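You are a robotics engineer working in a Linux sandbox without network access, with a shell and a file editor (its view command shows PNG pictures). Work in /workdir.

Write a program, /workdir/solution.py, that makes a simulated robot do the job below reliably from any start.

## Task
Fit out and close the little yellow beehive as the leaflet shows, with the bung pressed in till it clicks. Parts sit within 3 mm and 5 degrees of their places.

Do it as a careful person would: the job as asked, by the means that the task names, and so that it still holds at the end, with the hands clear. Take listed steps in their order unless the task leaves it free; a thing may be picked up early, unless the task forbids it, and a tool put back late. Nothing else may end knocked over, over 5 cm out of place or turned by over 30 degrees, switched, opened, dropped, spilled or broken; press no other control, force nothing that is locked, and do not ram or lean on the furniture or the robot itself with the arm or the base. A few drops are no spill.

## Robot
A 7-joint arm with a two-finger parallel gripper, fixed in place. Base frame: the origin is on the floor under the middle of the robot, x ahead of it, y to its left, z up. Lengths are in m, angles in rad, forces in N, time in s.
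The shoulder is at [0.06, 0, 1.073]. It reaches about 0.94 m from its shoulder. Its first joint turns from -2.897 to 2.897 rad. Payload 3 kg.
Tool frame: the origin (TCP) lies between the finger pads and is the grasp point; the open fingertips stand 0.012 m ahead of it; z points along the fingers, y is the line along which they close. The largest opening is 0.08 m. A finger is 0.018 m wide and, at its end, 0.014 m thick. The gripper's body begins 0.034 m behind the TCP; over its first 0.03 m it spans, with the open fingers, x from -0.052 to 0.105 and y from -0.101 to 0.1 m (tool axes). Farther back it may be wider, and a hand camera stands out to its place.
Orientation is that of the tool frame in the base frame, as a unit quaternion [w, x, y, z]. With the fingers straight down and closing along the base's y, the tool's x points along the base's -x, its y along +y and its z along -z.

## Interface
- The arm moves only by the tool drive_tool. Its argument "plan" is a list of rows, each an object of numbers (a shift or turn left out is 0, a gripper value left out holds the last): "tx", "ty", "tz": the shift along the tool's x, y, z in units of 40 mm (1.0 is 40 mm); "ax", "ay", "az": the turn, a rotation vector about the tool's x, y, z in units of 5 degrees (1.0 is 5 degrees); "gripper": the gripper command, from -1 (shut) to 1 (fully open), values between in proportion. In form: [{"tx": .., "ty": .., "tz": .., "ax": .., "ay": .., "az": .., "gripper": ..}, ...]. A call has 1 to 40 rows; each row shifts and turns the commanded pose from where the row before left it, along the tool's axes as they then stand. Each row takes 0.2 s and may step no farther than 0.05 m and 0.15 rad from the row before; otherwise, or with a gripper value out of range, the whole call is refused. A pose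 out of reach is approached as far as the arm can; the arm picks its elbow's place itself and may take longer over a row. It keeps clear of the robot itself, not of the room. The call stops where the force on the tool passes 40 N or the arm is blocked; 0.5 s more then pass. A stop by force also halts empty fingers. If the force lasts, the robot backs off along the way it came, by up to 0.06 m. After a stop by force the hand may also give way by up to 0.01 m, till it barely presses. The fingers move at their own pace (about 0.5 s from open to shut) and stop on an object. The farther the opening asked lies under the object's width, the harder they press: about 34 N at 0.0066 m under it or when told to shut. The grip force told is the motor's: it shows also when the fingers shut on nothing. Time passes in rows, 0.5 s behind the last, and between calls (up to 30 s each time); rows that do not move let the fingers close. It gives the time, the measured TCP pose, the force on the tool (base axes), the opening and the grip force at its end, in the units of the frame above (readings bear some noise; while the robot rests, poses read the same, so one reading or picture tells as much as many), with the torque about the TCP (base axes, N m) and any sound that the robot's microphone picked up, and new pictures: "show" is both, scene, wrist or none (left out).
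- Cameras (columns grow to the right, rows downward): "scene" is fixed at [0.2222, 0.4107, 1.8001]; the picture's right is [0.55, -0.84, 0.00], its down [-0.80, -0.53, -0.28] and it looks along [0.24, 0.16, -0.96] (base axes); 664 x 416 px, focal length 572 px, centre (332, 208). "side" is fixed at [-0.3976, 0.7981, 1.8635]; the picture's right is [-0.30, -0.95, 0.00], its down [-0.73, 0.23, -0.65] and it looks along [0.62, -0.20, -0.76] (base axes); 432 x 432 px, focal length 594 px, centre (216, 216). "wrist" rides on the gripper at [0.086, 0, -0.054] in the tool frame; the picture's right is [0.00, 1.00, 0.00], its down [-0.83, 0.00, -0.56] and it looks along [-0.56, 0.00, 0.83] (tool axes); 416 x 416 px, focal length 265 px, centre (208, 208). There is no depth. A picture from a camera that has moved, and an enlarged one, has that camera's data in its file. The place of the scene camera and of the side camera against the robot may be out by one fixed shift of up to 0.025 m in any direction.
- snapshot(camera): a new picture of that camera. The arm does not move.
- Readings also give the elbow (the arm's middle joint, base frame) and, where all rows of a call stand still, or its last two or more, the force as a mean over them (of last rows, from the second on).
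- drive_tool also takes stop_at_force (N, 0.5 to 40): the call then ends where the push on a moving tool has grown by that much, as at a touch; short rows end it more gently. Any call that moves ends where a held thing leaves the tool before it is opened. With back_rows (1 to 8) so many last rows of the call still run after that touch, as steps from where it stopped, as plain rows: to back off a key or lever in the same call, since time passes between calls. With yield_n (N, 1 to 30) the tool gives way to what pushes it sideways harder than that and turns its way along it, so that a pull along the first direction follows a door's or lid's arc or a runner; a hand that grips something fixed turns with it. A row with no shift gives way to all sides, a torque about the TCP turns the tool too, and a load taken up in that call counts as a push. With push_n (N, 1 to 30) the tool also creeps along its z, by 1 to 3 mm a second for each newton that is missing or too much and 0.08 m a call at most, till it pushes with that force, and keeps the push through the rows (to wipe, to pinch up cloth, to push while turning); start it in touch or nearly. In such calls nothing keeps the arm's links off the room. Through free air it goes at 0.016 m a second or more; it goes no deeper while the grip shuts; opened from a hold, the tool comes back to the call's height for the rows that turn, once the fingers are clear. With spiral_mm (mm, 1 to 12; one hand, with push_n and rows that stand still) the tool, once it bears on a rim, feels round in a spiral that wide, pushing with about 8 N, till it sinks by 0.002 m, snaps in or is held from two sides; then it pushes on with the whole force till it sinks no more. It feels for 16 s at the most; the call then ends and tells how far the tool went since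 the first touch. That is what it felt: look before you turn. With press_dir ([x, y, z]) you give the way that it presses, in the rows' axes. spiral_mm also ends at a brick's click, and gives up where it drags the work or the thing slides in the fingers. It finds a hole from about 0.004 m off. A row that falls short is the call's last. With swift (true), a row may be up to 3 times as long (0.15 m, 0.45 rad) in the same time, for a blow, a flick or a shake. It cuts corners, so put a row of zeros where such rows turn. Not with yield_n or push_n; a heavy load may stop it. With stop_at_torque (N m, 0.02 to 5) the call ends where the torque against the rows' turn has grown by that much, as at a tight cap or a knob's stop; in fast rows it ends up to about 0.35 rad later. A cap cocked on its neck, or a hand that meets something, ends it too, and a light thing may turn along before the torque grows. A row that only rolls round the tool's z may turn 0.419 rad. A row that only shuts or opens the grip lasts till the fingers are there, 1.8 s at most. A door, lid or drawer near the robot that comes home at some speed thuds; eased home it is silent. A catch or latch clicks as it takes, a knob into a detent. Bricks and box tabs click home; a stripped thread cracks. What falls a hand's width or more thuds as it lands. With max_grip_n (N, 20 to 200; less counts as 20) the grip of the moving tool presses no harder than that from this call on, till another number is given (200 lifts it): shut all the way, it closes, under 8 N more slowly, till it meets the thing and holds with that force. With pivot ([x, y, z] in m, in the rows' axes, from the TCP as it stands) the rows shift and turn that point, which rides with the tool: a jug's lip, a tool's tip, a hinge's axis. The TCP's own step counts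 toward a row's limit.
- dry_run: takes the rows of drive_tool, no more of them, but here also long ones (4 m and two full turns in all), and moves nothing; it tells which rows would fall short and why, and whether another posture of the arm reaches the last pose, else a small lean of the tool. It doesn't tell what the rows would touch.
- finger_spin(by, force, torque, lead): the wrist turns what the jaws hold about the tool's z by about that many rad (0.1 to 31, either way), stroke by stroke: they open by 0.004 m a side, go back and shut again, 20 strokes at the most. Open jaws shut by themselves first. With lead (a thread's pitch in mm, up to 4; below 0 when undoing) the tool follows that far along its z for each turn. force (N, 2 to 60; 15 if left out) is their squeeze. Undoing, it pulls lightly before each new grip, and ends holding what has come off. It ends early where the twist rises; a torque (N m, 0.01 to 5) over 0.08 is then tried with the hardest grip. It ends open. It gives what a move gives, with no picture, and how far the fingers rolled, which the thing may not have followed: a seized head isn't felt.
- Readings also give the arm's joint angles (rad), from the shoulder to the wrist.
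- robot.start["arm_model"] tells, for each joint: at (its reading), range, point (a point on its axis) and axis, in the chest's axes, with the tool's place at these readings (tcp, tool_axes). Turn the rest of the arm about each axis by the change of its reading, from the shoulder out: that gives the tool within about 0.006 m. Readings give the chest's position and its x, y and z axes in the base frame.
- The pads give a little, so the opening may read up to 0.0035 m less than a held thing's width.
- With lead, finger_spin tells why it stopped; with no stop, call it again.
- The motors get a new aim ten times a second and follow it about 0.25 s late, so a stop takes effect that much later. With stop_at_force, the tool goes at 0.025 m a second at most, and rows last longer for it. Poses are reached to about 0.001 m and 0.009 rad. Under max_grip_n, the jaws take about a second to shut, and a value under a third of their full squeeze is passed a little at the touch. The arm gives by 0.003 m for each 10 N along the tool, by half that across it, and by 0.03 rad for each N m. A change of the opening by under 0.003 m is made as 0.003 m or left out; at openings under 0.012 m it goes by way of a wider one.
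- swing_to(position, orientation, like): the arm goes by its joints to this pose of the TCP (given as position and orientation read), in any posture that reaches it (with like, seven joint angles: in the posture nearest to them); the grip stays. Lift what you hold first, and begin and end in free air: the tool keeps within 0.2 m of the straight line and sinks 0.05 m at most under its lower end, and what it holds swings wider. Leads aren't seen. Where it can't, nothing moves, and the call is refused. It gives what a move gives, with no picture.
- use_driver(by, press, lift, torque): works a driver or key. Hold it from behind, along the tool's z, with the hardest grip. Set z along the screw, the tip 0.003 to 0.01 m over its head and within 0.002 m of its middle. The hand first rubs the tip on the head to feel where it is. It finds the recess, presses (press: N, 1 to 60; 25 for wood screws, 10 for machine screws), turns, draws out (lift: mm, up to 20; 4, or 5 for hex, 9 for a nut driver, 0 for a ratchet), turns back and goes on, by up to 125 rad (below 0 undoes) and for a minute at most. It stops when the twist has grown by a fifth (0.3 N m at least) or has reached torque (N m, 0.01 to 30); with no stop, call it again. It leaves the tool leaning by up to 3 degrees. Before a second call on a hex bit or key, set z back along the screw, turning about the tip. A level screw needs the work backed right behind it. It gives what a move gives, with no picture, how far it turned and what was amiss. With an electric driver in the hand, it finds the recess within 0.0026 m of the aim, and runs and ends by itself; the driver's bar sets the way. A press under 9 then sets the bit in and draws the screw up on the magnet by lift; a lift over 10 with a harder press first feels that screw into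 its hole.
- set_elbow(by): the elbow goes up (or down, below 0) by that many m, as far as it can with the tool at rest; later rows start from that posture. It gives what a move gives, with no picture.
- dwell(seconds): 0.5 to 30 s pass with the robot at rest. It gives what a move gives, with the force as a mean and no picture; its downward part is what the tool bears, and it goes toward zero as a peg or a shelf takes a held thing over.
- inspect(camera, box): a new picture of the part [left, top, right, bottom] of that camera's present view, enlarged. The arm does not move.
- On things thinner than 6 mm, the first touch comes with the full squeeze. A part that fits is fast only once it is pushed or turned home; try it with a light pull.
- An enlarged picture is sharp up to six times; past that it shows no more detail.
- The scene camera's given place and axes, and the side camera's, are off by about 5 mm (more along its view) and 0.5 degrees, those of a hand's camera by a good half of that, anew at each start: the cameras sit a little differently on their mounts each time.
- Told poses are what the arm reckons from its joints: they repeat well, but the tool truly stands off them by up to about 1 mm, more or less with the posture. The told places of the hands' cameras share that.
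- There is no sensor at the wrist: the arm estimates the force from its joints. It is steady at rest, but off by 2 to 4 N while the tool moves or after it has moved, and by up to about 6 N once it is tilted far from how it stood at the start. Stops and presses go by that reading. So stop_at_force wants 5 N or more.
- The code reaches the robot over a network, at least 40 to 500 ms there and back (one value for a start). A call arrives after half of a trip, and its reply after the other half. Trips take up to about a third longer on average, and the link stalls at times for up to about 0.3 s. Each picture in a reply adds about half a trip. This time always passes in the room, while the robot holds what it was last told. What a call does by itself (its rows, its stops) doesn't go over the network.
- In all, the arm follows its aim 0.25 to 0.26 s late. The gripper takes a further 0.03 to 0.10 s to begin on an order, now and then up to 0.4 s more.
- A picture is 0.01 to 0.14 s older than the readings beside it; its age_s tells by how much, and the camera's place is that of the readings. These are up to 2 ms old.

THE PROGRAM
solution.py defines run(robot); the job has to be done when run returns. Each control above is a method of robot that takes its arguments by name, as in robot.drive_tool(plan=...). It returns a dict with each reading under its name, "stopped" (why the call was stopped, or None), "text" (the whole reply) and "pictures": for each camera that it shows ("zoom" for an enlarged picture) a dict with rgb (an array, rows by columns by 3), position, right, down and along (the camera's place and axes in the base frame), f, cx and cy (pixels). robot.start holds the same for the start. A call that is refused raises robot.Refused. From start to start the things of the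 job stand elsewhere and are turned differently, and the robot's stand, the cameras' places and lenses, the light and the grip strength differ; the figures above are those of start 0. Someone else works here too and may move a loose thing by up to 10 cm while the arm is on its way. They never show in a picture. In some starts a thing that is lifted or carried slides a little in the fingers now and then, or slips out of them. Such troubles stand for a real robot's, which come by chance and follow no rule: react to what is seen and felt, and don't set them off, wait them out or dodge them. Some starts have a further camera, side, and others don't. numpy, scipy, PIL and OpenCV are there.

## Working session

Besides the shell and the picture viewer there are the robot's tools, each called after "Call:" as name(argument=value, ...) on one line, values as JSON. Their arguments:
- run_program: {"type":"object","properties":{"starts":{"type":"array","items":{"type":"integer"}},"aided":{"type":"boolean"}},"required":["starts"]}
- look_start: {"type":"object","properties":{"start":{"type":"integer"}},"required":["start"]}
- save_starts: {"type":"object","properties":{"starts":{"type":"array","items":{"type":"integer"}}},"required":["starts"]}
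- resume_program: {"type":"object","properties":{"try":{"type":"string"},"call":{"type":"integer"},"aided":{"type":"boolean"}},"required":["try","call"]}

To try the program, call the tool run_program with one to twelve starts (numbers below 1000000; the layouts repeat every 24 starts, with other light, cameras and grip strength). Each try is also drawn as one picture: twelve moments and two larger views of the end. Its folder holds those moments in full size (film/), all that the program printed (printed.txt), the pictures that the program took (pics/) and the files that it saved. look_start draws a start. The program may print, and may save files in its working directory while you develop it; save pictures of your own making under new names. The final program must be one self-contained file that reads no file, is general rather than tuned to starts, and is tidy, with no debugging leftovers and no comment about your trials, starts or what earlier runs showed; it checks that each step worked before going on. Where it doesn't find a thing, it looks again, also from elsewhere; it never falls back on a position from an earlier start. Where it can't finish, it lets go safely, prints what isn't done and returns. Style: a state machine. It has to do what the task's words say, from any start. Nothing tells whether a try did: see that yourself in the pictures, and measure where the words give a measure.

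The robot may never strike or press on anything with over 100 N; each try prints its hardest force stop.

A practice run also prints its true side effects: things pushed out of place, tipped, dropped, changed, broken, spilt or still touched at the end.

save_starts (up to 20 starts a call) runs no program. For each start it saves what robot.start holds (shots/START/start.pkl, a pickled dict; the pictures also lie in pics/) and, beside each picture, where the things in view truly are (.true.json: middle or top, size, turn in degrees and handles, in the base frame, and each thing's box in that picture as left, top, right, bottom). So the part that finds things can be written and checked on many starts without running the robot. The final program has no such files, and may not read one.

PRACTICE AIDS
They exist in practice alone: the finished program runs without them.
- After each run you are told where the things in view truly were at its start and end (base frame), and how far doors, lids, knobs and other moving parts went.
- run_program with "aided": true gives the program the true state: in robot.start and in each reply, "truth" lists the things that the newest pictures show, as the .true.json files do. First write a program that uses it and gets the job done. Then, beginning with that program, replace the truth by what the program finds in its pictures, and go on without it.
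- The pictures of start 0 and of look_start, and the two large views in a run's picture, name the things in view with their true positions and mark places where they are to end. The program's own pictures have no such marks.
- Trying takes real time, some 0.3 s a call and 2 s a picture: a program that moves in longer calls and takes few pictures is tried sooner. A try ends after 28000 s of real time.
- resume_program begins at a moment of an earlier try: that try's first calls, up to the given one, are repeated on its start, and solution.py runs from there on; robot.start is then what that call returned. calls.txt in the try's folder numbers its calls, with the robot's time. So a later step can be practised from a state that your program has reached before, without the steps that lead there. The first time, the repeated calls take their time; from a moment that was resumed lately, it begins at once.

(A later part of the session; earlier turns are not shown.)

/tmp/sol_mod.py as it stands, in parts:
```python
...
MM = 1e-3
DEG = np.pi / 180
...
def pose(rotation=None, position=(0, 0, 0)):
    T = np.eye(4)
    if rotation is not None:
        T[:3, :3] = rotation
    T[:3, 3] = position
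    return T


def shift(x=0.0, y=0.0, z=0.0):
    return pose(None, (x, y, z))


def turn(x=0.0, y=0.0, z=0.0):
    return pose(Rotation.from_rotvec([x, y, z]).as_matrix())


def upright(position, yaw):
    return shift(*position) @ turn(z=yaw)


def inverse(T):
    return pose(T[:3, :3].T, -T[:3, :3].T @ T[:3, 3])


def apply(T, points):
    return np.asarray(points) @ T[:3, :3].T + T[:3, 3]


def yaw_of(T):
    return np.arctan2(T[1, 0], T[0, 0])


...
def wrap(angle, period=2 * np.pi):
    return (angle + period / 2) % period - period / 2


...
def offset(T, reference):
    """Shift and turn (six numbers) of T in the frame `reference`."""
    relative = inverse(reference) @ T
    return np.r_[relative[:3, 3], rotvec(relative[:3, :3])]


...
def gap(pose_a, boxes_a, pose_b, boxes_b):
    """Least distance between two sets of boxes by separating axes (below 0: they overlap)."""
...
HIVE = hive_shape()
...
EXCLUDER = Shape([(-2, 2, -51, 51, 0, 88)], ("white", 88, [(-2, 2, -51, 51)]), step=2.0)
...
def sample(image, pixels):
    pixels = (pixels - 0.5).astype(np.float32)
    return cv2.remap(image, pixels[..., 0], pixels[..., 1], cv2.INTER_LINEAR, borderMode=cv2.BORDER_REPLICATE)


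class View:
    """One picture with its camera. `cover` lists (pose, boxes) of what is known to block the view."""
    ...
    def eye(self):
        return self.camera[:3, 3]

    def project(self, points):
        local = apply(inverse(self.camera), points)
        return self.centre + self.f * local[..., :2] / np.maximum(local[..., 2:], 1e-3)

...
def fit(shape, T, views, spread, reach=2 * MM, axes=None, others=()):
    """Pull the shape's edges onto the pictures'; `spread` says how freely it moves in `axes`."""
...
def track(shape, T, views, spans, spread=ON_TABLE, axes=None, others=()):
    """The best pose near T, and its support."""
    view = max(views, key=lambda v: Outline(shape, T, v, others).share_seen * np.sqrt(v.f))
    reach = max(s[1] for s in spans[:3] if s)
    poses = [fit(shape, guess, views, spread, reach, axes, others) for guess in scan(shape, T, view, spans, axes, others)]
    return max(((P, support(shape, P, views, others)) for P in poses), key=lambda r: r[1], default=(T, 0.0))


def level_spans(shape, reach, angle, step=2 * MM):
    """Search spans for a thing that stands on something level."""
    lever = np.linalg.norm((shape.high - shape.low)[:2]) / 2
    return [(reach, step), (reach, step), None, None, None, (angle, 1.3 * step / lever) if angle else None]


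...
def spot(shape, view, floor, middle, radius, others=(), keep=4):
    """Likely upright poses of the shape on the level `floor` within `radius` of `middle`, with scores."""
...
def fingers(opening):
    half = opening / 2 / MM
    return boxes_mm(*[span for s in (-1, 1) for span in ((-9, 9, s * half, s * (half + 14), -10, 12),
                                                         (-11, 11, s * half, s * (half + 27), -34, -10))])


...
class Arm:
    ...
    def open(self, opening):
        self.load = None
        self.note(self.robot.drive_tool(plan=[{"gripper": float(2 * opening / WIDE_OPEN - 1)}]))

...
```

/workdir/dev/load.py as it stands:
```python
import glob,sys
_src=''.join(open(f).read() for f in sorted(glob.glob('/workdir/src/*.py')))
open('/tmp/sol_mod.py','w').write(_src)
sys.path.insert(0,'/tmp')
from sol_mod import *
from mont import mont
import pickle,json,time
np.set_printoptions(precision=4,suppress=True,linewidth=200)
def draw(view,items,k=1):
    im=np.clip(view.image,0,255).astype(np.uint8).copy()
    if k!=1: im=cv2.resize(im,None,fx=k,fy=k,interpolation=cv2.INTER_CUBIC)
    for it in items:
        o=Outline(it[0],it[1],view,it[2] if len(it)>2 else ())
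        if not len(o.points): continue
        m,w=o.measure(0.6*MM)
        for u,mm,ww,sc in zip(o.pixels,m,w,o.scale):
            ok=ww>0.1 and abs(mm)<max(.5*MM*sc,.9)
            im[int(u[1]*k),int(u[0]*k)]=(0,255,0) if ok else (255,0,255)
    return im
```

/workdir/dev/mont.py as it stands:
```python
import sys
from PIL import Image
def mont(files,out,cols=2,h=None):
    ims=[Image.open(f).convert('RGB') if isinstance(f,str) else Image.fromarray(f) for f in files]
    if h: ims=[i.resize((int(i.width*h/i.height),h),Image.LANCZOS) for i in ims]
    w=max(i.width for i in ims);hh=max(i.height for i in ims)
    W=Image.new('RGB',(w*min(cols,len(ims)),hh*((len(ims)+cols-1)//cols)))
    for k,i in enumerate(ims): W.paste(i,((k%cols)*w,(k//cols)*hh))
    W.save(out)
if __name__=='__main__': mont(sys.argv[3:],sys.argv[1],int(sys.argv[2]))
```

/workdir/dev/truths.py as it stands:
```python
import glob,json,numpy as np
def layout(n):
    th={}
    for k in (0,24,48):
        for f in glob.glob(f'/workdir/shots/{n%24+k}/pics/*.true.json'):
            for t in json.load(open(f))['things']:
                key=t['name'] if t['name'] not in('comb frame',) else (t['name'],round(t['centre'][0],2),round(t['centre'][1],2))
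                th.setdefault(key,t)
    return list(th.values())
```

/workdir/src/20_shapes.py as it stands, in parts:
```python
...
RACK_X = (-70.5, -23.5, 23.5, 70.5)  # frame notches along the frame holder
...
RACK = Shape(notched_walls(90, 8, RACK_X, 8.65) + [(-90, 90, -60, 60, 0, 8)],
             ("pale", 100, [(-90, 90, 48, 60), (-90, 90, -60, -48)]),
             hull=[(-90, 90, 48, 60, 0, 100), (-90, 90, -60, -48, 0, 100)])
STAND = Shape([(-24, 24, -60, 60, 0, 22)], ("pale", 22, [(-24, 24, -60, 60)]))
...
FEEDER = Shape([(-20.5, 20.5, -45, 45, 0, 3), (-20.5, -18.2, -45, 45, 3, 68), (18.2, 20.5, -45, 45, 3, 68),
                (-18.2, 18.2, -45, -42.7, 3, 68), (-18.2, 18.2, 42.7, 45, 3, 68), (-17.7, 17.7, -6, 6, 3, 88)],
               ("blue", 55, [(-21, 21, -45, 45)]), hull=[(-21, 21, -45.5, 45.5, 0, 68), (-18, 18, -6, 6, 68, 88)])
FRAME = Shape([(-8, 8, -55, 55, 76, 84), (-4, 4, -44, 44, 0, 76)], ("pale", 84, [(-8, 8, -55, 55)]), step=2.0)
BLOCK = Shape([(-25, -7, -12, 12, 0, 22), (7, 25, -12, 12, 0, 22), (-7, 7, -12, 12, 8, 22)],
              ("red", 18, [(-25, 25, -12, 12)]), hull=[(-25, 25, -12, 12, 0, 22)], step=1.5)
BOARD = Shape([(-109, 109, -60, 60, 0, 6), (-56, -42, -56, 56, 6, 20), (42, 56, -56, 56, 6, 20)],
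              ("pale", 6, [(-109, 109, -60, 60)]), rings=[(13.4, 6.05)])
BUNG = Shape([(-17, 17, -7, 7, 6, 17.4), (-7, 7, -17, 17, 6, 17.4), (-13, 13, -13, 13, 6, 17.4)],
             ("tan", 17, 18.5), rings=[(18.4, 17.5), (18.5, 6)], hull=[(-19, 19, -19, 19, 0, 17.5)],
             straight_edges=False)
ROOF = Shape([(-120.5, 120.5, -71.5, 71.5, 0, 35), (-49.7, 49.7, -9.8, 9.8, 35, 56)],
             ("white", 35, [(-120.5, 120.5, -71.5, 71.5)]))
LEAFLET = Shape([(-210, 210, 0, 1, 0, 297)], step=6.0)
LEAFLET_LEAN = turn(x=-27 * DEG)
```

```bash
cd /workdir/dev; cat > hook.py <<'E'


import pickle as _pickle, builtins as _b
np.set_printoptions(precision=4, suppress=True, linewidth=200)
_run = run
TRUTH = []
REPLAY = False
_LOG = []
def dbg(*a):
    line = '[%d] ' % (len(REC.log) - 1) + ' '.join(('%.3f' % x) if isinstance(x, float) else str(x) for x in a)
    _LOG.append(line)
    if REPLAY: _b.print(line)
def print(*a):
    dbg('PRINT', *a)
    if not REPLAY: _b.print(*a)
class _Rec:
    def __init__(s, robot):
        s._r = robot; s.start = robot.start; s.Refused = robot.Refused; s.log = [('start', {}, robot.start)]
        TRUTH[:] = robot.start.get('truth') or []
    def __getattr__(s, name):
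        def call(**kw):
            r = getattr(s._r, name)(**kw); s.log.append((name, kw, r))
            if r.get('truth'): TRUTH[:] = r['truth']
            if r.get('stopped'): dbg('   STOP', r['stopped'][:90], r.get('position'), r.get('force'))
            for k in r:
                if 'sound' in k or 'hear' in k: dbg('   SOUND', k, r[k])
            return r
        return call
def run(robot):
    global REC
    REC = _Rec(robot)
    try: _run(REC)
    finally:
        if not REPLAY:
            open('log.txt', 'w').write('\n'.join(_LOG) + '\n')
            _pickle.dump(REC.log, open('rec.pkl', 'wb'))
E
cat > data.py <<'E'
from load import *
from truths import layout
from PIL import Image
RUNS={int(d.split('start')[1]):d for d in glob.glob('/workdir/runs/00[89]_start*')}
def pic(f):
    p=json.load(open(f[:-4]+'.json')); p['rgb']=np.array(Image.open(f).convert('RGB')); return p
def views(n,mount=np.eye(4)):
    fs=sorted(glob.glob(RUNS[n]+'/pics/*.png'))
    lens=pose(np.array([[0,1,0],[-.829,0,-.56],[-.56,0,.829]]).T,(0.087,0,-0.0547))
    out=[View(pic(f),mount) for f in fs if ('wrist' in f or 'zoom' in f) and '000_' not in f]
    for v in out: v.cover=[(v.told@inverse(lens),fingers(0.08))]
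    return out,[View(pic(f)) for f in fs if 'scene' in f]
HIVES={9:([0.549,0.337],-45),11:([0.479,0.549],-45)}
def truth(n):
    th={}
    for t in layout(n): th.setdefault(t['name'],t)
    if n%24 in HIVES: th['mating hive body']=dict(centre=HIVES[n%24][0],yaw=HIVES[n%24][1])
    out={k:upright((*t['centre'][:2],0.74),t['yaw']*DEG) for k,t in th.items()}
    out['mating hive body']=out['mating hive body']@shift(y=0.018)
    fr=[t for t in layout(n) if t['name']=='comb frame']
    out.setdefault('frame holder',upright((*np.mean([t['centre'][:2] for t in fr],0),0.74),fr[0]['yaw']*DEG))
    out.setdefault('excluder holder',out['queen excluder'])
    return out
E
python - <<'E'
import sys; sys.path.insert(0,'.')
from data import *
ims=[]
for n in (4,27,5,34):
    v,s=views(n); ims+=[x.image.astype(np.uint8) for x in (v[1],v[4],v[5],v[6],v[7])]
mont(ims,'/tmp/a.png',5,380)
E
```

```text
(no output)
```

View /tmp/a.png

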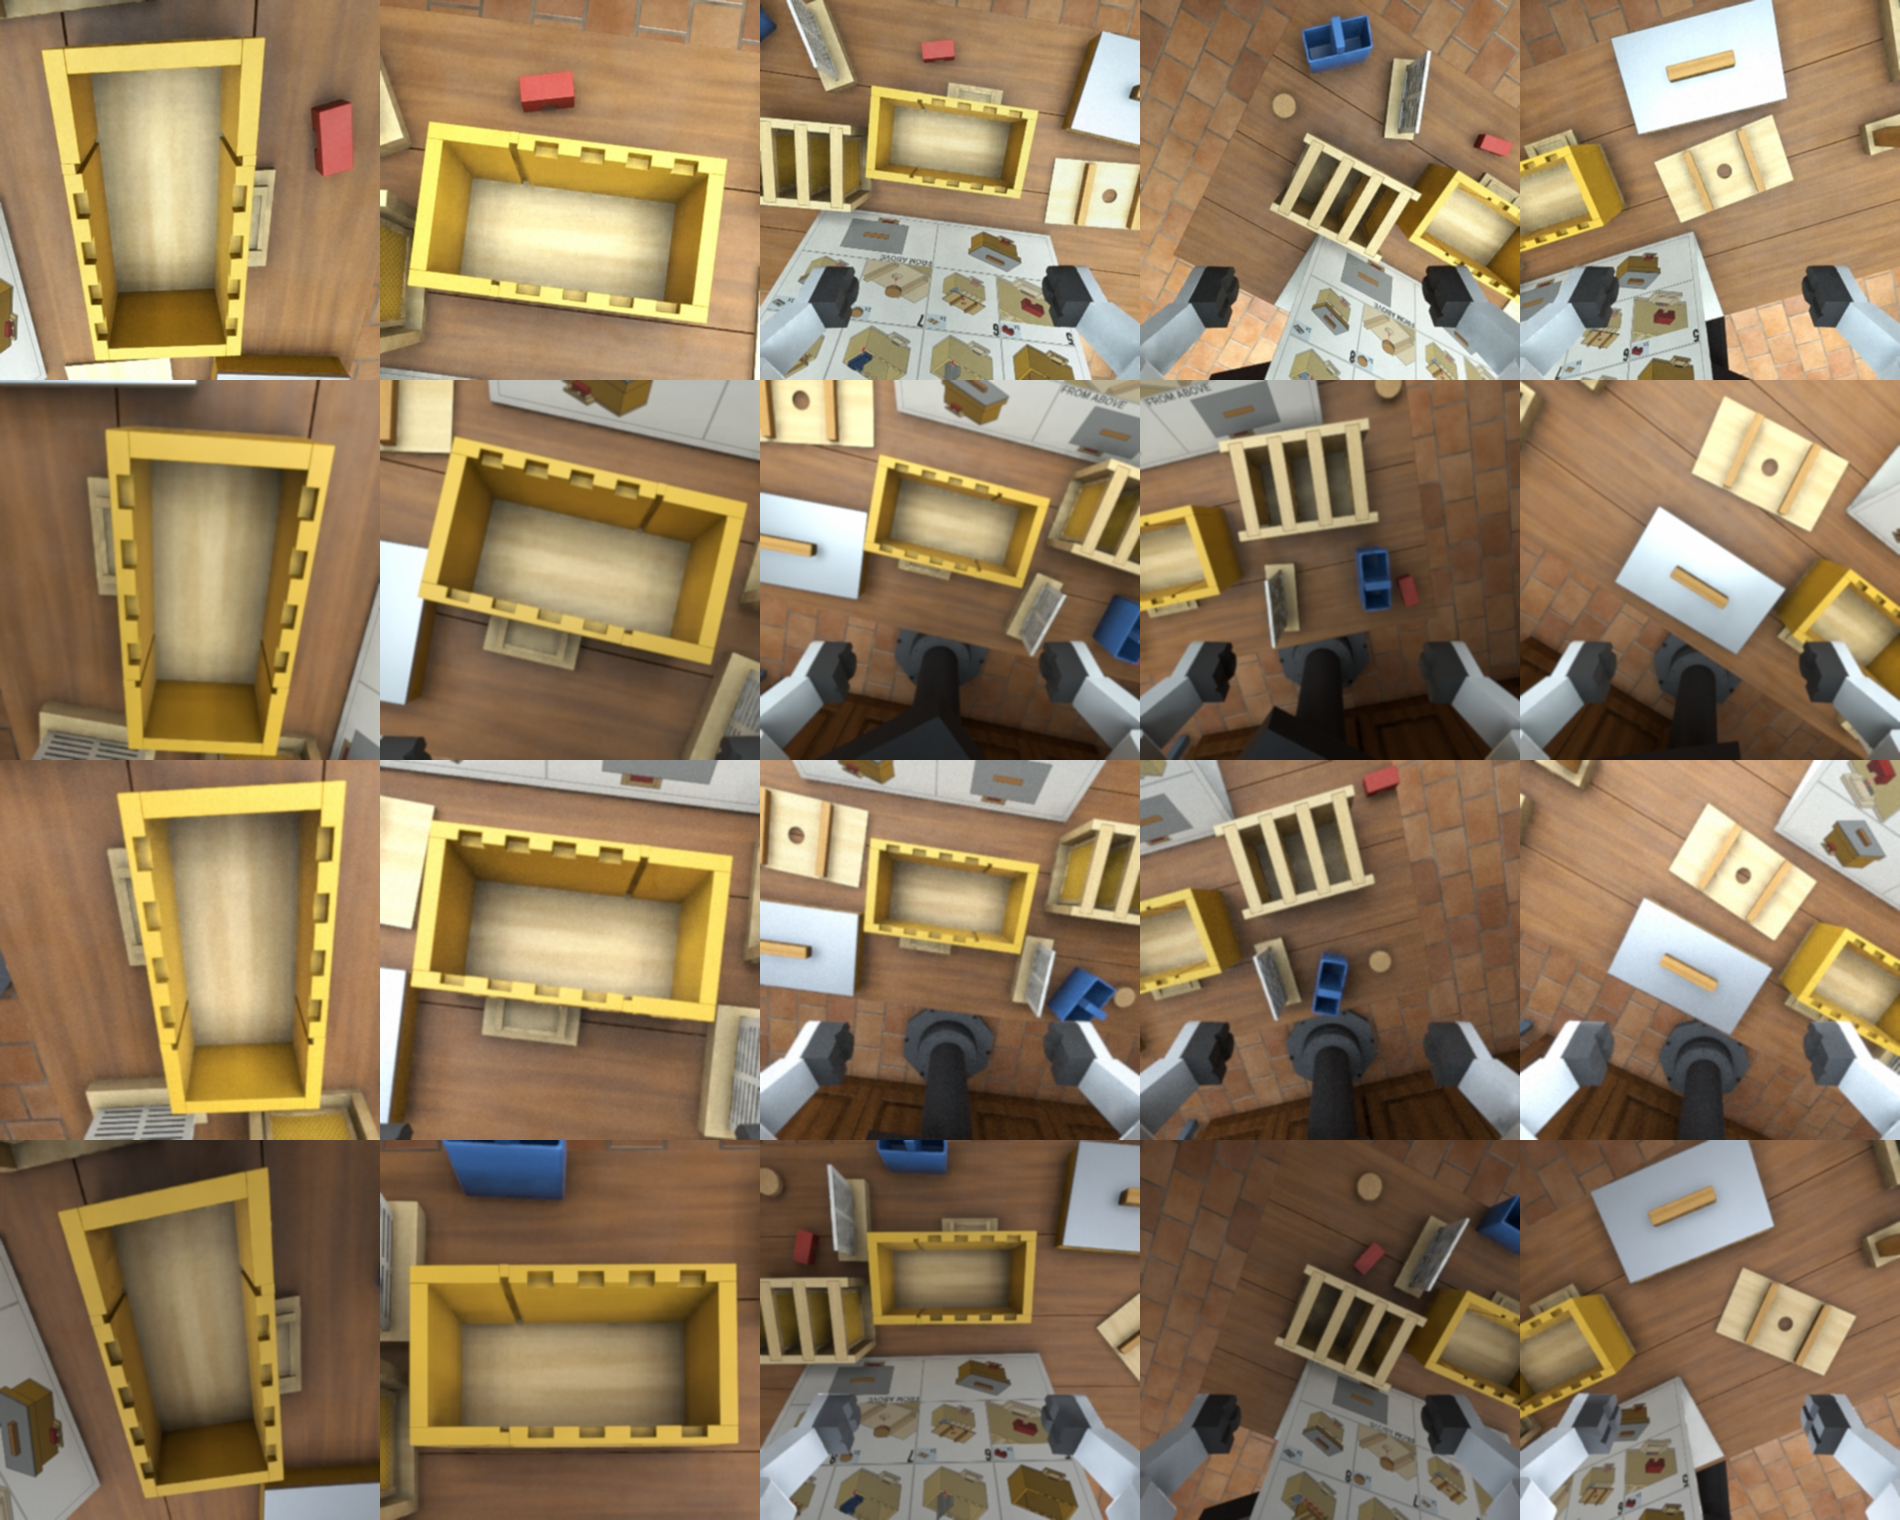

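```bash
cd /workdir/dev; cat > t_cal.py <<'E'
from data import *
FREE = np.array([30 * MM, 30 * MM, 30 * MM, 1 * DEG, 1 * DEG, 5 * DEG])
def find_hive(view, floors, middle, radius):
    guesses = [g for floor in floors for g in spot(HIVE, view, floor, middle, radius, keep=1)]
    T, score = max(guesses, key=lambda g: g[1])
    spans=level_spans(HIVE, 15 * MM, 5 * DEG,3*MM); spans[2]=(16*MM,4*MM)
    r = [track(HIVE, T @ turn(z=flip), [view], spans, FREE) for flip in (0, np.pi)]
    return max(r, key=lambda r: r[1]),[round(x[1],2) for x in r]
def calibrate(vs,T,noise):
    seen=[]
    for v in vs:
        P,s=track(HIVE,T,[v],level_spans(HIVE,10*MM,1*DEG),FREE); seen.append((v.told,inverse(v.camera)@P@shift(z=0.1),s))
    top=upright(apply(T,(0,0,.1)),yaw_of(T))
    prior=np.array([.02,.02,.02,.05*DEG,.05*DEG,.1,*[2.5*MM]*3,*[.3*DEG]*3])
    def misses(x):
        x=x*prior; hive=top@shift(*x[:3])@turn(*x[3:6]); m=shift(*x[6:9])@turn(*x[9:])
        return np.concatenate([offset(told@m@P,hive)/noise for told,P,_ in seen]+[x/prior])
    r=least_squares(misses,np.zeros(12)); x=r.x*prior
    return top@shift(*x[:3])@turn(*x[3:6])@shift(z=-.1),shift(*x[6:9])@turn(*x[9:]),(r.fun[:-12].reshape(-1,6)*noise),[s[2] for s in seen]
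U=np.array([MM]*3+[DEG]*3)
if __name__=='__main__':
  out={};R=[];E=[]
  for n in sorted(RUNS):
    v,s=views(n); Ht=truth(n)['mating hive body']; t=time.time()
    (T,sc),ss=find_hive(v[0],Ht[2,3]+0.013+np.arange(-.04,.041,.02),Ht[:3,3],0.12)
    H,m,res,sup=calibrate(v[1:5],T,np.array([.3,.3,.4,.1,.1,.05])*U)
    print(n,ss,'err',np.round(offset(H,Ht)/U,2),'mount',np.round(offset(m,np.eye(4))/U,2),np.round(sup,2),round(time.time()-t,1))
    R.append(res/U);E.append(offset(H,Ht)/U); out[n]=(H,m)
  print('rms res',np.sqrt((np.array(R)**2).mean(0))); print('mean err',np.mean(E,0),np.std(E,0))
  pickle.dump(out,open('cal.pkl','wb'))
E
python t_cal.py
```

```text
0 [0.75, 0.94] err [ 0.13 -0.03 -0.61  0.03  0.03  0.07] mount [-1.34 -0.33 -1.37  0.03  0.08  0.  ] [0.96 0.99 0.96 0.97] 1.3
2 [0.74, 0.97] err [-0.7   0.11 -1.05  0.03 -0.01 -0.04] mount [ 1.16 -0.55  1.59  0.01  0.21  0.19] [0.97 0.99 0.96 0.99] 1.3
4 [0.99, 0.6] err [-0.06 -0.78 -0.3  -0.04  0.04  0.07] mount [-0.1  -1.27  1.05 -0.04 -0.06  0.15] [0.96 0.99 0.96 1.  ] 1.3
5 [0.74, 0.95] err [ 0.14 -0.7   0.21 -0.03  0.01 -0.1 ] mount [ 0.1   1.34  3.6   0.    0.02 -0.02] [0.95 0.98 0.94 0.94] 1.3
7 [0.73, 0.91] err [-3.66 -0.95  1.34 -0.01  0.02 -0.08] mount [-2.14  2.93 -3.16 -0.29 -0.42  0.19] [0.95 0.98 0.95 0.64] 1.3
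9 [0.75, 0.98] err [ 0.57  0.83 -0.53  0.06 -0.05  0.03] mount [ 2.56  1.11  0.27 -0.02  0.08  0.02] [1.   1.   0.96 0.99] 1.3
11 [0.74, 0.96] err [-0.98  0.99  0.83  0.1  -0.    0.01] mount [-2.88 -3.15  1.16  0.15 -0.08  0.06] [0.98 0.98 0.97 0.97] 1.3
25 [1.0, 0.61] err [-0.4   0.66 -0.39 -0.02 -0.    0.09] mount [ 0.66  1.28 -2.    0.11  0.17 -0.25] [0.97 0.98 0.97 1.  ] 1.3
27 [0.74, 0.94] err [-0.34 -0.6  -0.46  0.01 -0.    0.22] mount [ 0.98  0.03  0.64  0.01 -0.13 -0.12] [0.96 0.99 0.97 0.96] 1.4
30 [0.74, 0.96] err [-0.05  0.58 -0.37  0.01  0.01  0.09] mount [-1.37  2.19  0.76 -0.19 -0.22 -0.12] [0.94 0.97 0.94 0.96] 1.3
32 [0.75, 0.97] err [-0.39 -0.28 -0.51 -0.   -0.02 -0.04] mount [-0.91  1.33  3.16 -0.27 -0.02 -0.2 ] [0.98 0.99 0.97 0.98] 1.3
34 [0.98, 0.58] err [-1.94  1.25 -0.54  0.05  0.04 -0.01] mount [-0.3   3.36 -0.79  0.11 -0.2  -0.06] [0.93 0.97 0.94 0.88] 1.3
rms res [[0.9347 0.9377 0.1553 0.055  0.0784 0.0161]
 [0.0961 0.1905 0.2281 0.0572 0.0333 0.0176]
 [0.8937 0.752  0.1637 0.0629 0.0509 0.0185]
 [1.8132 0.2092 0.2217 0.1112 0.0393 0.0146]]
mean err [-0.6411  0.0896 -0.1967  0.0158  0.0048  0.0252] [1.0992 0.728  0.6439 0.0389 0.0241 0.0851]
```

```bash
cd /workdir/dev; python - <<'E'
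import re
s=open('t_cal.py').read()
s=s.replace("P,s=track(HIVE,T,[v],level_spans(HIVE,10*MM,1*DEG),FREE);","sp=level_spans(HIVE,16*MM,1*DEG); sp[2]=(9*MM,3*MM); P,s=track(HIVE,T,[v],sp,FREE);P=fit(HIVE,P,[v],FREE,1.5*MM);")
s=s.replace("    R.append(","    print('      ',np.round(res[:,:3]/MM,1).tolist())\n    R.append(")
open('t_cal.py','w').write(s)
E
python t_cal.py
```

```text
0 [0.75, 0.94] err [ 0.13 -0.04 -0.62  0.02  0.03  0.07] mount [-1.34 -0.32 -1.36  0.03  0.08  0.  ] [0.96 0.99 0.96 0.97] 1.8
       [[-0.3, -0.1, -0.0], [0.2, 0.4, -0.2], [0.1, -0.2, 0.2], [0.1, -0.1, 0.1]]
2 [0.74, 0.97] err [-0.71  0.11 -1.06  0.03 -0.    0.  ] mount [ 1.01 -0.54  1.59  0.01  0.25  0.16] [0.97 0.99 0.96 0.99] 1.8
       [[-0.1, -0.1, -0.1], [-0.1, 0.1, -0.1], [0.0, 0.1, 0.1], [0.2, -0.1, 0.1]]
4 [0.99, 0.6] err [-0.06 -0.78 -0.3  -0.04  0.04  0.07] mount [-0.09 -1.32  1.03 -0.05 -0.06  0.15] [0.96 0.99 0.96 1.  ] 1.8
       [[0.1, 0.1, -0.1], [0.0, -0.1, 0.0], [-0.1, -0.1, -0.1], [-0.1, 0.1, 0.1]]
5 [0.74, 0.95] err [ 0.17 -0.7   0.19 -0.03 -0.01 -0.08] mount [ 0.05  1.48  3.63  0.03  0.03 -0.04] [0.95 0.98 0.94 0.94] 1.8
       [[-0.1, -0.0, 0.3], [-0.0, 0.2, -0.5], [0.1, -0.0, 0.4], [0.0, -0.1, -0.2]]
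7 [0.73, 0.91] err [-0.7  -0.57 -0.6  -0.02  0.01 -0.05] mount [-4.97  1.99 -1.32 -0.3  -0.41  0.15] [0.95 0.98 0.95 0.96] 1.8
       [[-0.0, -0.0, -0.1], [-0.1, 0.2, 0.0], [0.2, -0.1, 0.1], [-0.1, -0.0, -0.0]]
9 [0.75, 0.98] err [ 0.56  0.84 -0.56  0.06 -0.04  0.05] mount [ 2.49  1.11  0.3  -0.01  0.09  0.02] [1.   1.   0.96 0.99] 1.8
       [[-0.3, -0.1, 0.0], [0.1, 0.2, -0.1], [-0.0, 0.0, -0.1], [0.2, -0.1, 0.2]]
11 [0.74, 0.96] err [-0.98  0.98  0.83  0.1   0.    0.02] mount [-2.79 -3.13  1.17  0.16 -0.09  0.05] [0.97 0.98 0.97 0.97] 1.8
       [[0.1, 0.1, -0.2], [-0.1, 0.0, -0.1], [0.1, 0.0, 0.0], [-0.1, -0.2, 0.2]]
25 [1.0, 0.61] err [-0.41  0.66 -0.39 -0.02 -0.01  0.11] mount [ 0.62  1.28 -2.01  0.1   0.18 -0.27] [0.97 0.98 0.97 1.  ] 1.8
       [[0.1, -0.1, -0.1], [-0.1, -0.3, -0.2], [-0.2, 0.3, 0.2], [0.2, 0.1, 0.0]]
27 [0.74, 0.94] err [-0.33 -0.62 -0.46 -0.   -0.01  0.19] mount [ 1.07  0.01  0.66  0.   -0.16 -0.1 ] [0.96 0.99 0.97 0.96] 1.8
       [[-0.0, 0.0, 0.1], [0.0, 0.1, -0.4], [0.0, -0.0, 0.0], [-0.0, -0.1, 0.3]]
30 [0.74, 0.96] err [-0.05  0.58 -0.37  0.02  0.01  0.08] mount [-1.31  2.13  0.75 -0.2  -0.23 -0.11] [0.94 0.97 0.94 0.96] 1.8
       [[-0.1, 0.1, -0.0], [-0.0, 0.2, -0.2], [0.2, -0.1, 0.1], [-0.1, -0.2, 0.1]]
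32 [0.75, 0.97] err [-0.39 -0.27 -0.51  0.   -0.02 -0.02] mount [-0.91  1.25  3.16 -0.28 -0.02 -0.22] [0.98 0.99 0.97 0.98] 1.8
       [[-0.2, 0.0, -0.1], [0.1, 0.2, -0.2], [0.1, -0.1, 0.1], [0.0, -0.1, 0.1]]
34 [0.98, 0.58] err [-1.94  1.25 -0.53  0.05  0.04 -0.03] mount [-0.21  3.38 -0.81  0.11 -0.22 -0.04] [0.93 0.97 0.94 0.88] 1.8
       [[-0.3, -0.1, 0.3], [0.2, 0.1, -0.1], [-0.2, 0.1, 0.3], [0.3, -0.1, -0.5]]
rms res [[0.1761 0.0701 0.1438 0.0558 0.0812 0.0183]
 [0.0964 0.193  0.2139 0.056  0.0346 0.0168]
 [0.1352 0.117  0.1649 0.0691 0.0588 0.0182]
 [0.146  0.1201 0.206  0.1195 0.0396 0.0148]]
mean err [-0.391   0.1191 -0.3638  0.0135  0.0031  0.0336] [0.6235 0.6919 0.4509 0.039  0.0234 0.0729]
```

```bash
cd /workdir/dev; python - <<'E'
p='/workdir/src/20_shapes.py'; s=open(p).read()
s=s.replace('''("pale", 100, [(-90, 90, 48, 60), (-90, 90, -60, -48)]),''','''("pale", 100, [(-90, 90, 48, 60), (-90, 90, -60, -48)] + [(x - 8, x + 8, -55, 55) for x in RACK_X]),''')
open(p,'w').write(s)
E
cat > t_find.py <<'E'
from data import *
CAL=pickle.load(open('cal.pkl','rb'))
def spot_leaflet(views, hive):
    u,v=np.linspace(-1,1,15),np.linspace(0.05,0.95,12)
    w,h=LEAFLET.high[0],LEAFLET.high[2]
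    rim=np.array([(x*w,0,0,0,0,-1) for x in u]+[(s*w,0,z*h,s,0,0) for s in(-1,1) for z in v])
    x,y=np.meshgrid(np.arange(-0.2,0.2,0.005),np.arange(0.07,0.35,0.005))
    places=apply(hive,np.c_[x.ravel(),y.ravel(),0*x.ravel()])
    tones=[v.image@np.float32([-0.6,0,1]) for v in views]
    best=(-np.inf,None)
    for yaw in np.arange(-16,17,2)*DEG:
        R=turn(z=yaw_of(hive)+yaw)@LEAFLET_LEAN; score=0
        for view,tone in zip(views,tones):
            a,b=(view.project(places[:,None]+apply(R,rim[:,:3]+s*6*MM*rim[:,3:])) for s in(-1,1))
            ok=((a>0)&(a<view.size)&(b>0)&(b<view.size)).all(2)
            score=score+(ok*np.clip((sample(tone,a)-sample(tone,b))/25,-1,1)).sum(1)
        if score.max()>best[0]: best=(score.max(),shift(*places[score.argmax()])@R)
    return best
NAMES={'frame holder':RACK,'hive roof':ROOF,'crown board':BOARD,'excluder holder':STAND,'bee feeder':FEEDER,'entrance block':BLOCK,'feed hole bung':BUNG}
if __name__=='__main__':
  ims=[]
  for n in sorted(RUNS):
    H,m=CAL[n]; v,s=views(n,m); Tt=truth(n); t=time.time(); ov=v[5:8]
    sc,L=spot_leaflet(ov,H); t1=time.time()-t
    print(n,'leaflet',round(sc,1),np.round(apply(inverse(H),L[:3,3])/MM),round(wrap(yaw_of(L)-yaw_of(H))/DEG,1),round(t1,1))
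    others=[(H,HIVE.hull),(L,LEAFLET.hull)]; items=[(HIVE,H),(LEAFLET,L)]
    for name,sh in NAMES.items():
        c=[];t=time.time()
        for vi,view in enumerate(ov):
            for g,score in spot(sh,view,H[2,3],H[:2,3],0.6,others,3):
                if min(gap(g,sh.hull,*o) for o in others)<-8*MM: continue
                T,su=track(sh,g,[view],level_spans(sh,6*MM,0 if sh is BUNG else 8*DEG,1.5*MM),others=others)
                e=np.linalg.norm((T-Tt[name])[:2,3])/MM; c.append((score,su,e,abs(wrap(yaw_of(T)-yaw_of(Tt[name]),np.pi))/DEG,T))
        c.sort(key=lambda r:-r[0]*r[1]); ok=lambda r:r[2]<6 and (r[3]<4 or sh is BUNG)
        good=[r for r in c if ok(r)]; bad=[r for r in c if r[2]>15]
        print('    %-16s'%name,'OK ' if c and ok(c[0]) else 'BAD',np.round(good[0][:4],2) if good else None,'| wrong',np.round(bad[0][:3],2) if bad else None,round(time.time()-t,1))
        T=good[0][4] if good else Tt[name]
        others.append((T,sh.hull)); items.append((sh,T))
        if sh is RACK: others+=[(T@shift(x*MM,0,.015),FRAME.hull) for x in RACK_X]
    ims+= [draw(x,items) for x in ov]
  mont(ims[:12],'/tmp/a.png',6)
E
python t_find.py
```

```text
0 leaflet 36.8 [  5. 140.   0.] 0.0 1.0
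    frame holder     BAD [0.45 0.87 0.58 0.48] | wrong [ 0.7   0.59 46.27] 1.4
    hive roof        OK  [0.86 0.99 0.75 0.3 ] | wrong [ 0.55  0.43 69.49] 1.2
    crown board      OK  [0.85 0.91 0.84 0.13] | wrong [ 0.62  0.38 37.87] 1.1
    excluder holder  BAD None | wrong [  0.8    0.83 390.65] 1.1
    bee feeder       OK  [0.78 0.42 5.17 2.31] | wrong [  0.63   0.25 601.28] 0.9
    entrance block   OK  [0.9  0.99 0.24 0.01] | wrong [  0.59   0.49 577.39] 0.7
    feed hole bung   OK  [ 0.9  1.   0.4 57. ] | wrong [  0.62   0.29 742.72] 0.4
2 leaflet 37.3 [  0. 145.   0.] 0.0 0.9
    frame holder     OK  [0.89 0.82 2.31 0.1 ] | wrong [ 0.66  0.59 48.38] 1.3
    hive roof        OK  [0.86 1.   0.56 0.46] | wrong [ 0.61  0.49 65.09] 1.2
    crown board      OK  [0.85 0.94 0.53 0.41] | wrong [ 0.61  0.42 64.8 ] 1.0
    excluder holder  BAD None | wrong [  0.8    0.82 365.83] 1.0
    bee feeder       OK  [0.83 0.85 0.39 0.12] | wrong None 0.8
    entrance block   OK  [0.91 0.98 0.37 0.8 ] | wrong [  0.55   0.48 117.41] 0.6
    feed hole bung   OK  [ 0.9   1.    0.48 29.  ] | wrong [  0.61   0.34 475.97] 0.4
4 leaflet 49.4 [  0. 145.   0.] 0.0 0.9
    frame holder     OK  [0.87 0.77 0.48 0.09] | wrong [ 0.56  0.78 50.09] 1.3
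    hive roof        OK  [0.9  0.98 0.22 0.53] | wrong [ 0.5   0.87 68.99] 1.2
    crown board      OK  [0.88 0.92 0.12 0.29] | wrong [ 0.62  0.44 63.54] 1.2
    excluder holder  BAD [0.72 0.66 0.21 0.63] | wrong [  0.82   0.89 611.09] 1.1
    bee feeder       BAD None | wrong [  0.71   0.34 549.83] 0.9
    entrance block   OK  [0.93 0.99 0.19 0.54] | wrong [  0.59   0.52 256.66] 0.6
    feed hole bung   OK  [ 0.92  1.    0.43 87.  ] | wrong [  0.7    0.49 651.49] 0.4
5 leaflet 39.7 [-45. 150.   0.] 0.0 0.9
    frame holder     OK  [0.88 0.77 3.42 0.34] | wrong [ 0.69  0.56 41.1 ] 1.5
    hive roof        OK  [0.87 1.   2.13 0.18] | wrong [ 0.62  0.42 70.11] 1.1
    crown board      OK  [0.86 0.92 1.75 0.21] | wrong [ 0.61  0.45 50.26] 1.2
    excluder holder  BAD [0.58 0.86 2.8  0.16] | wrong [  0.8    0.77 376.4 ] 1.0
    bee feeder       OK  [0.76 0.43 1.47 2.36] | wrong [ 0.73  0.32 33.8 ] 1.0
    entrance block   OK  [0.92 0.96 1.   0.26] | wrong [  0.63   0.52 573.67] 0.7
    feed hole bung   OK  [ 0.94  1.    1.08 44.  ] | wrong [  0.62   0.34 550.24] 0.4
7 leaflet 38.2 [  0. 145.   0.] 0.0 0.9
    frame holder     OK  [0.89 0.73 5.79 0.11] | wrong [ 0.71  0.59 43.86] 1.5
    hive roof        OK  [0.86 0.99 1.   0.14] | wrong [ 0.6   0.53 61.45] 1.2
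    crown board      OK  [0.84 0.88 0.81 0.02] | wrong [ 0.64  0.39 30.43] 1.2
    excluder holder  BAD None | wrong [  0.8    0.76 385.97] 1.1
    bee feeder       OK  [0.86 0.55 1.65 1.47] | wrong None 0.8
    entrance block   OK  [0.88 0.91 0.81 0.77] | wrong [  0.63   0.57 886.16] 0.7
    feed hole bung   OK  [ 0.93  1.    1.4  52.  ] | wrong [  0.54   0.37 399.93] 0.4
9 leaflet 36.4 [  5. 140.   0.] 0.0 0.9
    frame holder     OK  [0.86 0.86 0.9  0.05] | wrong [ 0.67  0.61 47.83] 1.5
    hive roof        OK  [0.86 0.94 0.88 0.78] | wrong [  0.49   0.44 210.14] 1.0
    crown board      OK  [0.87 0.89 0.48 0.07] | wrong [ 0.59  0.46 58.69] 1.2
    excluder holder  BAD None | wrong [  0.82   0.84 387.11] 1.0
    bee feeder       BAD None | wrong [  0.6    0.26 135.63] 1.0
    entrance block   OK  [0.9  0.98 0.6  2.1 ] | wrong [  0.73   0.53 856.28] 0.6
    feed hole bung   OK  [ 0.93  1.    0.49 87.  ] | wrong [  0.58   0.41 763.15] 0.4
11 leaflet 34.6 [  5. 140.  -0.] 0.0 0.9
    frame holder     OK  [0.88 0.73 4.77 0.37] | wrong [ 0.68  0.5  47.53] 1.3
    hive roof        OK  [0.88 1.   0.76 0.35] | wrong [ 0.66  0.43 69.26] 1.2
    crown board      OK  [0.84 0.93 1.34 0.03] | wrong [ 0.63  0.45 57.56] 1.2
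    excluder holder  BAD [0.64 0.93 1.54 0.04] | wrong [  0.81   0.83 410.36] 1.0
    bee feeder       OK  [0.81 0.63 1.77 0.84] | wrong [  0.64   0.28 581.14] 0.9
    entrance block   OK  [0.91 0.99 2.35 0.49] | wrong [  0.64   0.66 938.75] 0.6
    feed hole bung   OK  [ 0.89  1.    1.84 57.  ] | wrong [  0.63   0.35 605.13] 0.4
25 leaflet 46.8 [  5. 140.   0.] 0.0 0.9
    frame holder     OK  [0.84 0.86 1.75 0.05] | wrong [ 0.5   0.77 50.65] 1.2
    hive roof        OK  [0.91 0.67 0.32 0.32] | wrong [ 0.49  0.86 68.73] 1.3
    crown board      OK  [0.85 0.93 0.43 0.13] | wrong [ 0.64  0.48 22.99] 1.3
    excluder holder  BAD None | wrong [  0.81   0.88 544.62] 1.1
    bee feeder       OK  [0.88 0.89 0.44 0.7 ] | wrong [  0.72   0.39 149.83] 0.9
    entrance block   OK  [0.89 0.91 2.09 1.4 ] | wrong [  0.71   0.48 962.11] 0.6
    feed hole bung   OK  [ 0.92  1.    1.02 46.  ] | wrong [  0.7    0.51 664.99] 0.4
27 leaflet 28.5 [ 85. 145.  -0.] 0.0 0.9
    frame holder     OK  [0.89 0.75 1.13 0.01] | wrong [ 0.7   0.55 39.03] 1.5
    hive roof        OK  [0.88 0.99 1.26 0.19] | wrong [  0.61   0.4  221.98] 1.0
    crown board      OK  [0.87 0.89 1.41 0.22] | wrong [ 0.62  0.36 68.8 ] 1.2
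    excluder holder  BAD [0.62 0.67 0.9  0.18] | wrong [  0.83   0.87 434.88] 1.1
    bee feeder       OK  [0.81 0.61 0.53 0.04] | wrong [ 0.73  0.15 21.05] 0.9
    entrance block   OK  [0.88 0.98 0.68 0.81] | wrong [  0.52   0.57 271.41] 0.7
    feed hole bung   BAD None | wrong [  0.72   0.26 516.16] 0.4
30 leaflet 32.2 [-15. 140.   0.] 0.0 0.9
    frame holder     OK  [0.9  0.83 0.5  0.63] | wrong [ 0.73  0.53 38.54] 1.5
    hive roof        OK  [0.88 1.   0.21 0.17] | wrong [  0.45   0.49 235.87] 1.2
    crown board      OK  [0.84 0.96 0.66 0.1 ] | wrong [ 0.6   0.45 64.09] 1.2
    excluder holder  BAD [0.57 0.99 0.81 0.03] | wrong [ 0.75  0.85 20.54] 1.1
    bee feeder       OK  [0.81 0.58 0.6  0.36] | wrong [ 0.75  0.39 34.65] 0.8
    entrance block   BAD None | wrong [  0.51   0.48 485.86] 0.6
    feed hole bung   OK  [ 0.93  1.    0.4  71.  ] | wrong [  0.71   0.42 366.19] 0.4
32 leaflet 35.6 [  5. 140.   0.] 0.0 0.9
    frame holder     OK  [0.88 0.86 0.72 0.03] | wrong [ 0.68  0.56 48.3 ] 1.5
    hive roof        OK  [0.87 1.   0.46 0.22] | wrong [ 0.56  0.48 69.01] 1.1
    crown board      OK  [0.87 0.91 0.23 0.02] | wrong [ 0.63  0.44 57.69] 1.1
    excluder holder  BAD None | wrong [  0.82   0.84 375.46] 1.1
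    bee feeder       OK  [0.73 0.88 0.98 0.27] | wrong [  0.7    0.38 539.23] 0.9
    entrance block   OK  [0.92 1.   0.85 1.02] | wrong [  0.55   0.94 129.13] 0.6
    feed hole bung   OK  [ 0.92  1.    0.19 73.  ] | wrong [  0.56   0.41 263.86] 0.4
34 leaflet 44.6 [ 50. 135.   0.] 0.0 0.9
    frame holder     OK  [0.89 0.78 5.75 0.06] | wrong [ 0.53  0.74 51.16] 1.4
    hive roof        OK  [0.88 1.   2.36 0.05] | wrong [ 0.52  0.77 66.97] 1.3
    crown board      OK  [0.78 0.97 2.23 0.18] | wrong [ 0.6   0.44 72.54] 1.3
    excluder holder  BAD None | wrong [  0.72   0.74 464.78] 1.1
    bee feeder       BAD None | wrong [ 0.8   0.4  26.17] 0.9
    entrance block   OK  [0.87 1.   1.57 0.25] | wrong [  0.44   0.36 143.82] 0.7
    feed hole bung   OK  [ 0.93  1.    2.2  72.  ] | wrong [  0.5    0.67 235.99] 0.4
```

```bash
cd /workdir/dev; cat > v.py <<'E'
from data import *
CAL=pickle.load(open('cal.pkl','rb'))
ims=[]
for n in (7,34,9,4,0,32):
    H,m=CAL[n]; v,s=views(n,m); Tt=truth(n)
    it=[(RACK,Tt['frame holder']),(STAND,Tt['excluder holder']),(FEEDER,Tt['bee feeder']),(EXCLUDER,Tt['queen excluder']@shift(z=.005))]
    im=draw(v[6],it,2); ims.append(im[:620,100:720])
mont(ims,'/tmp/a.png',3)
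E
python v.py
```

```text
(no output)
```

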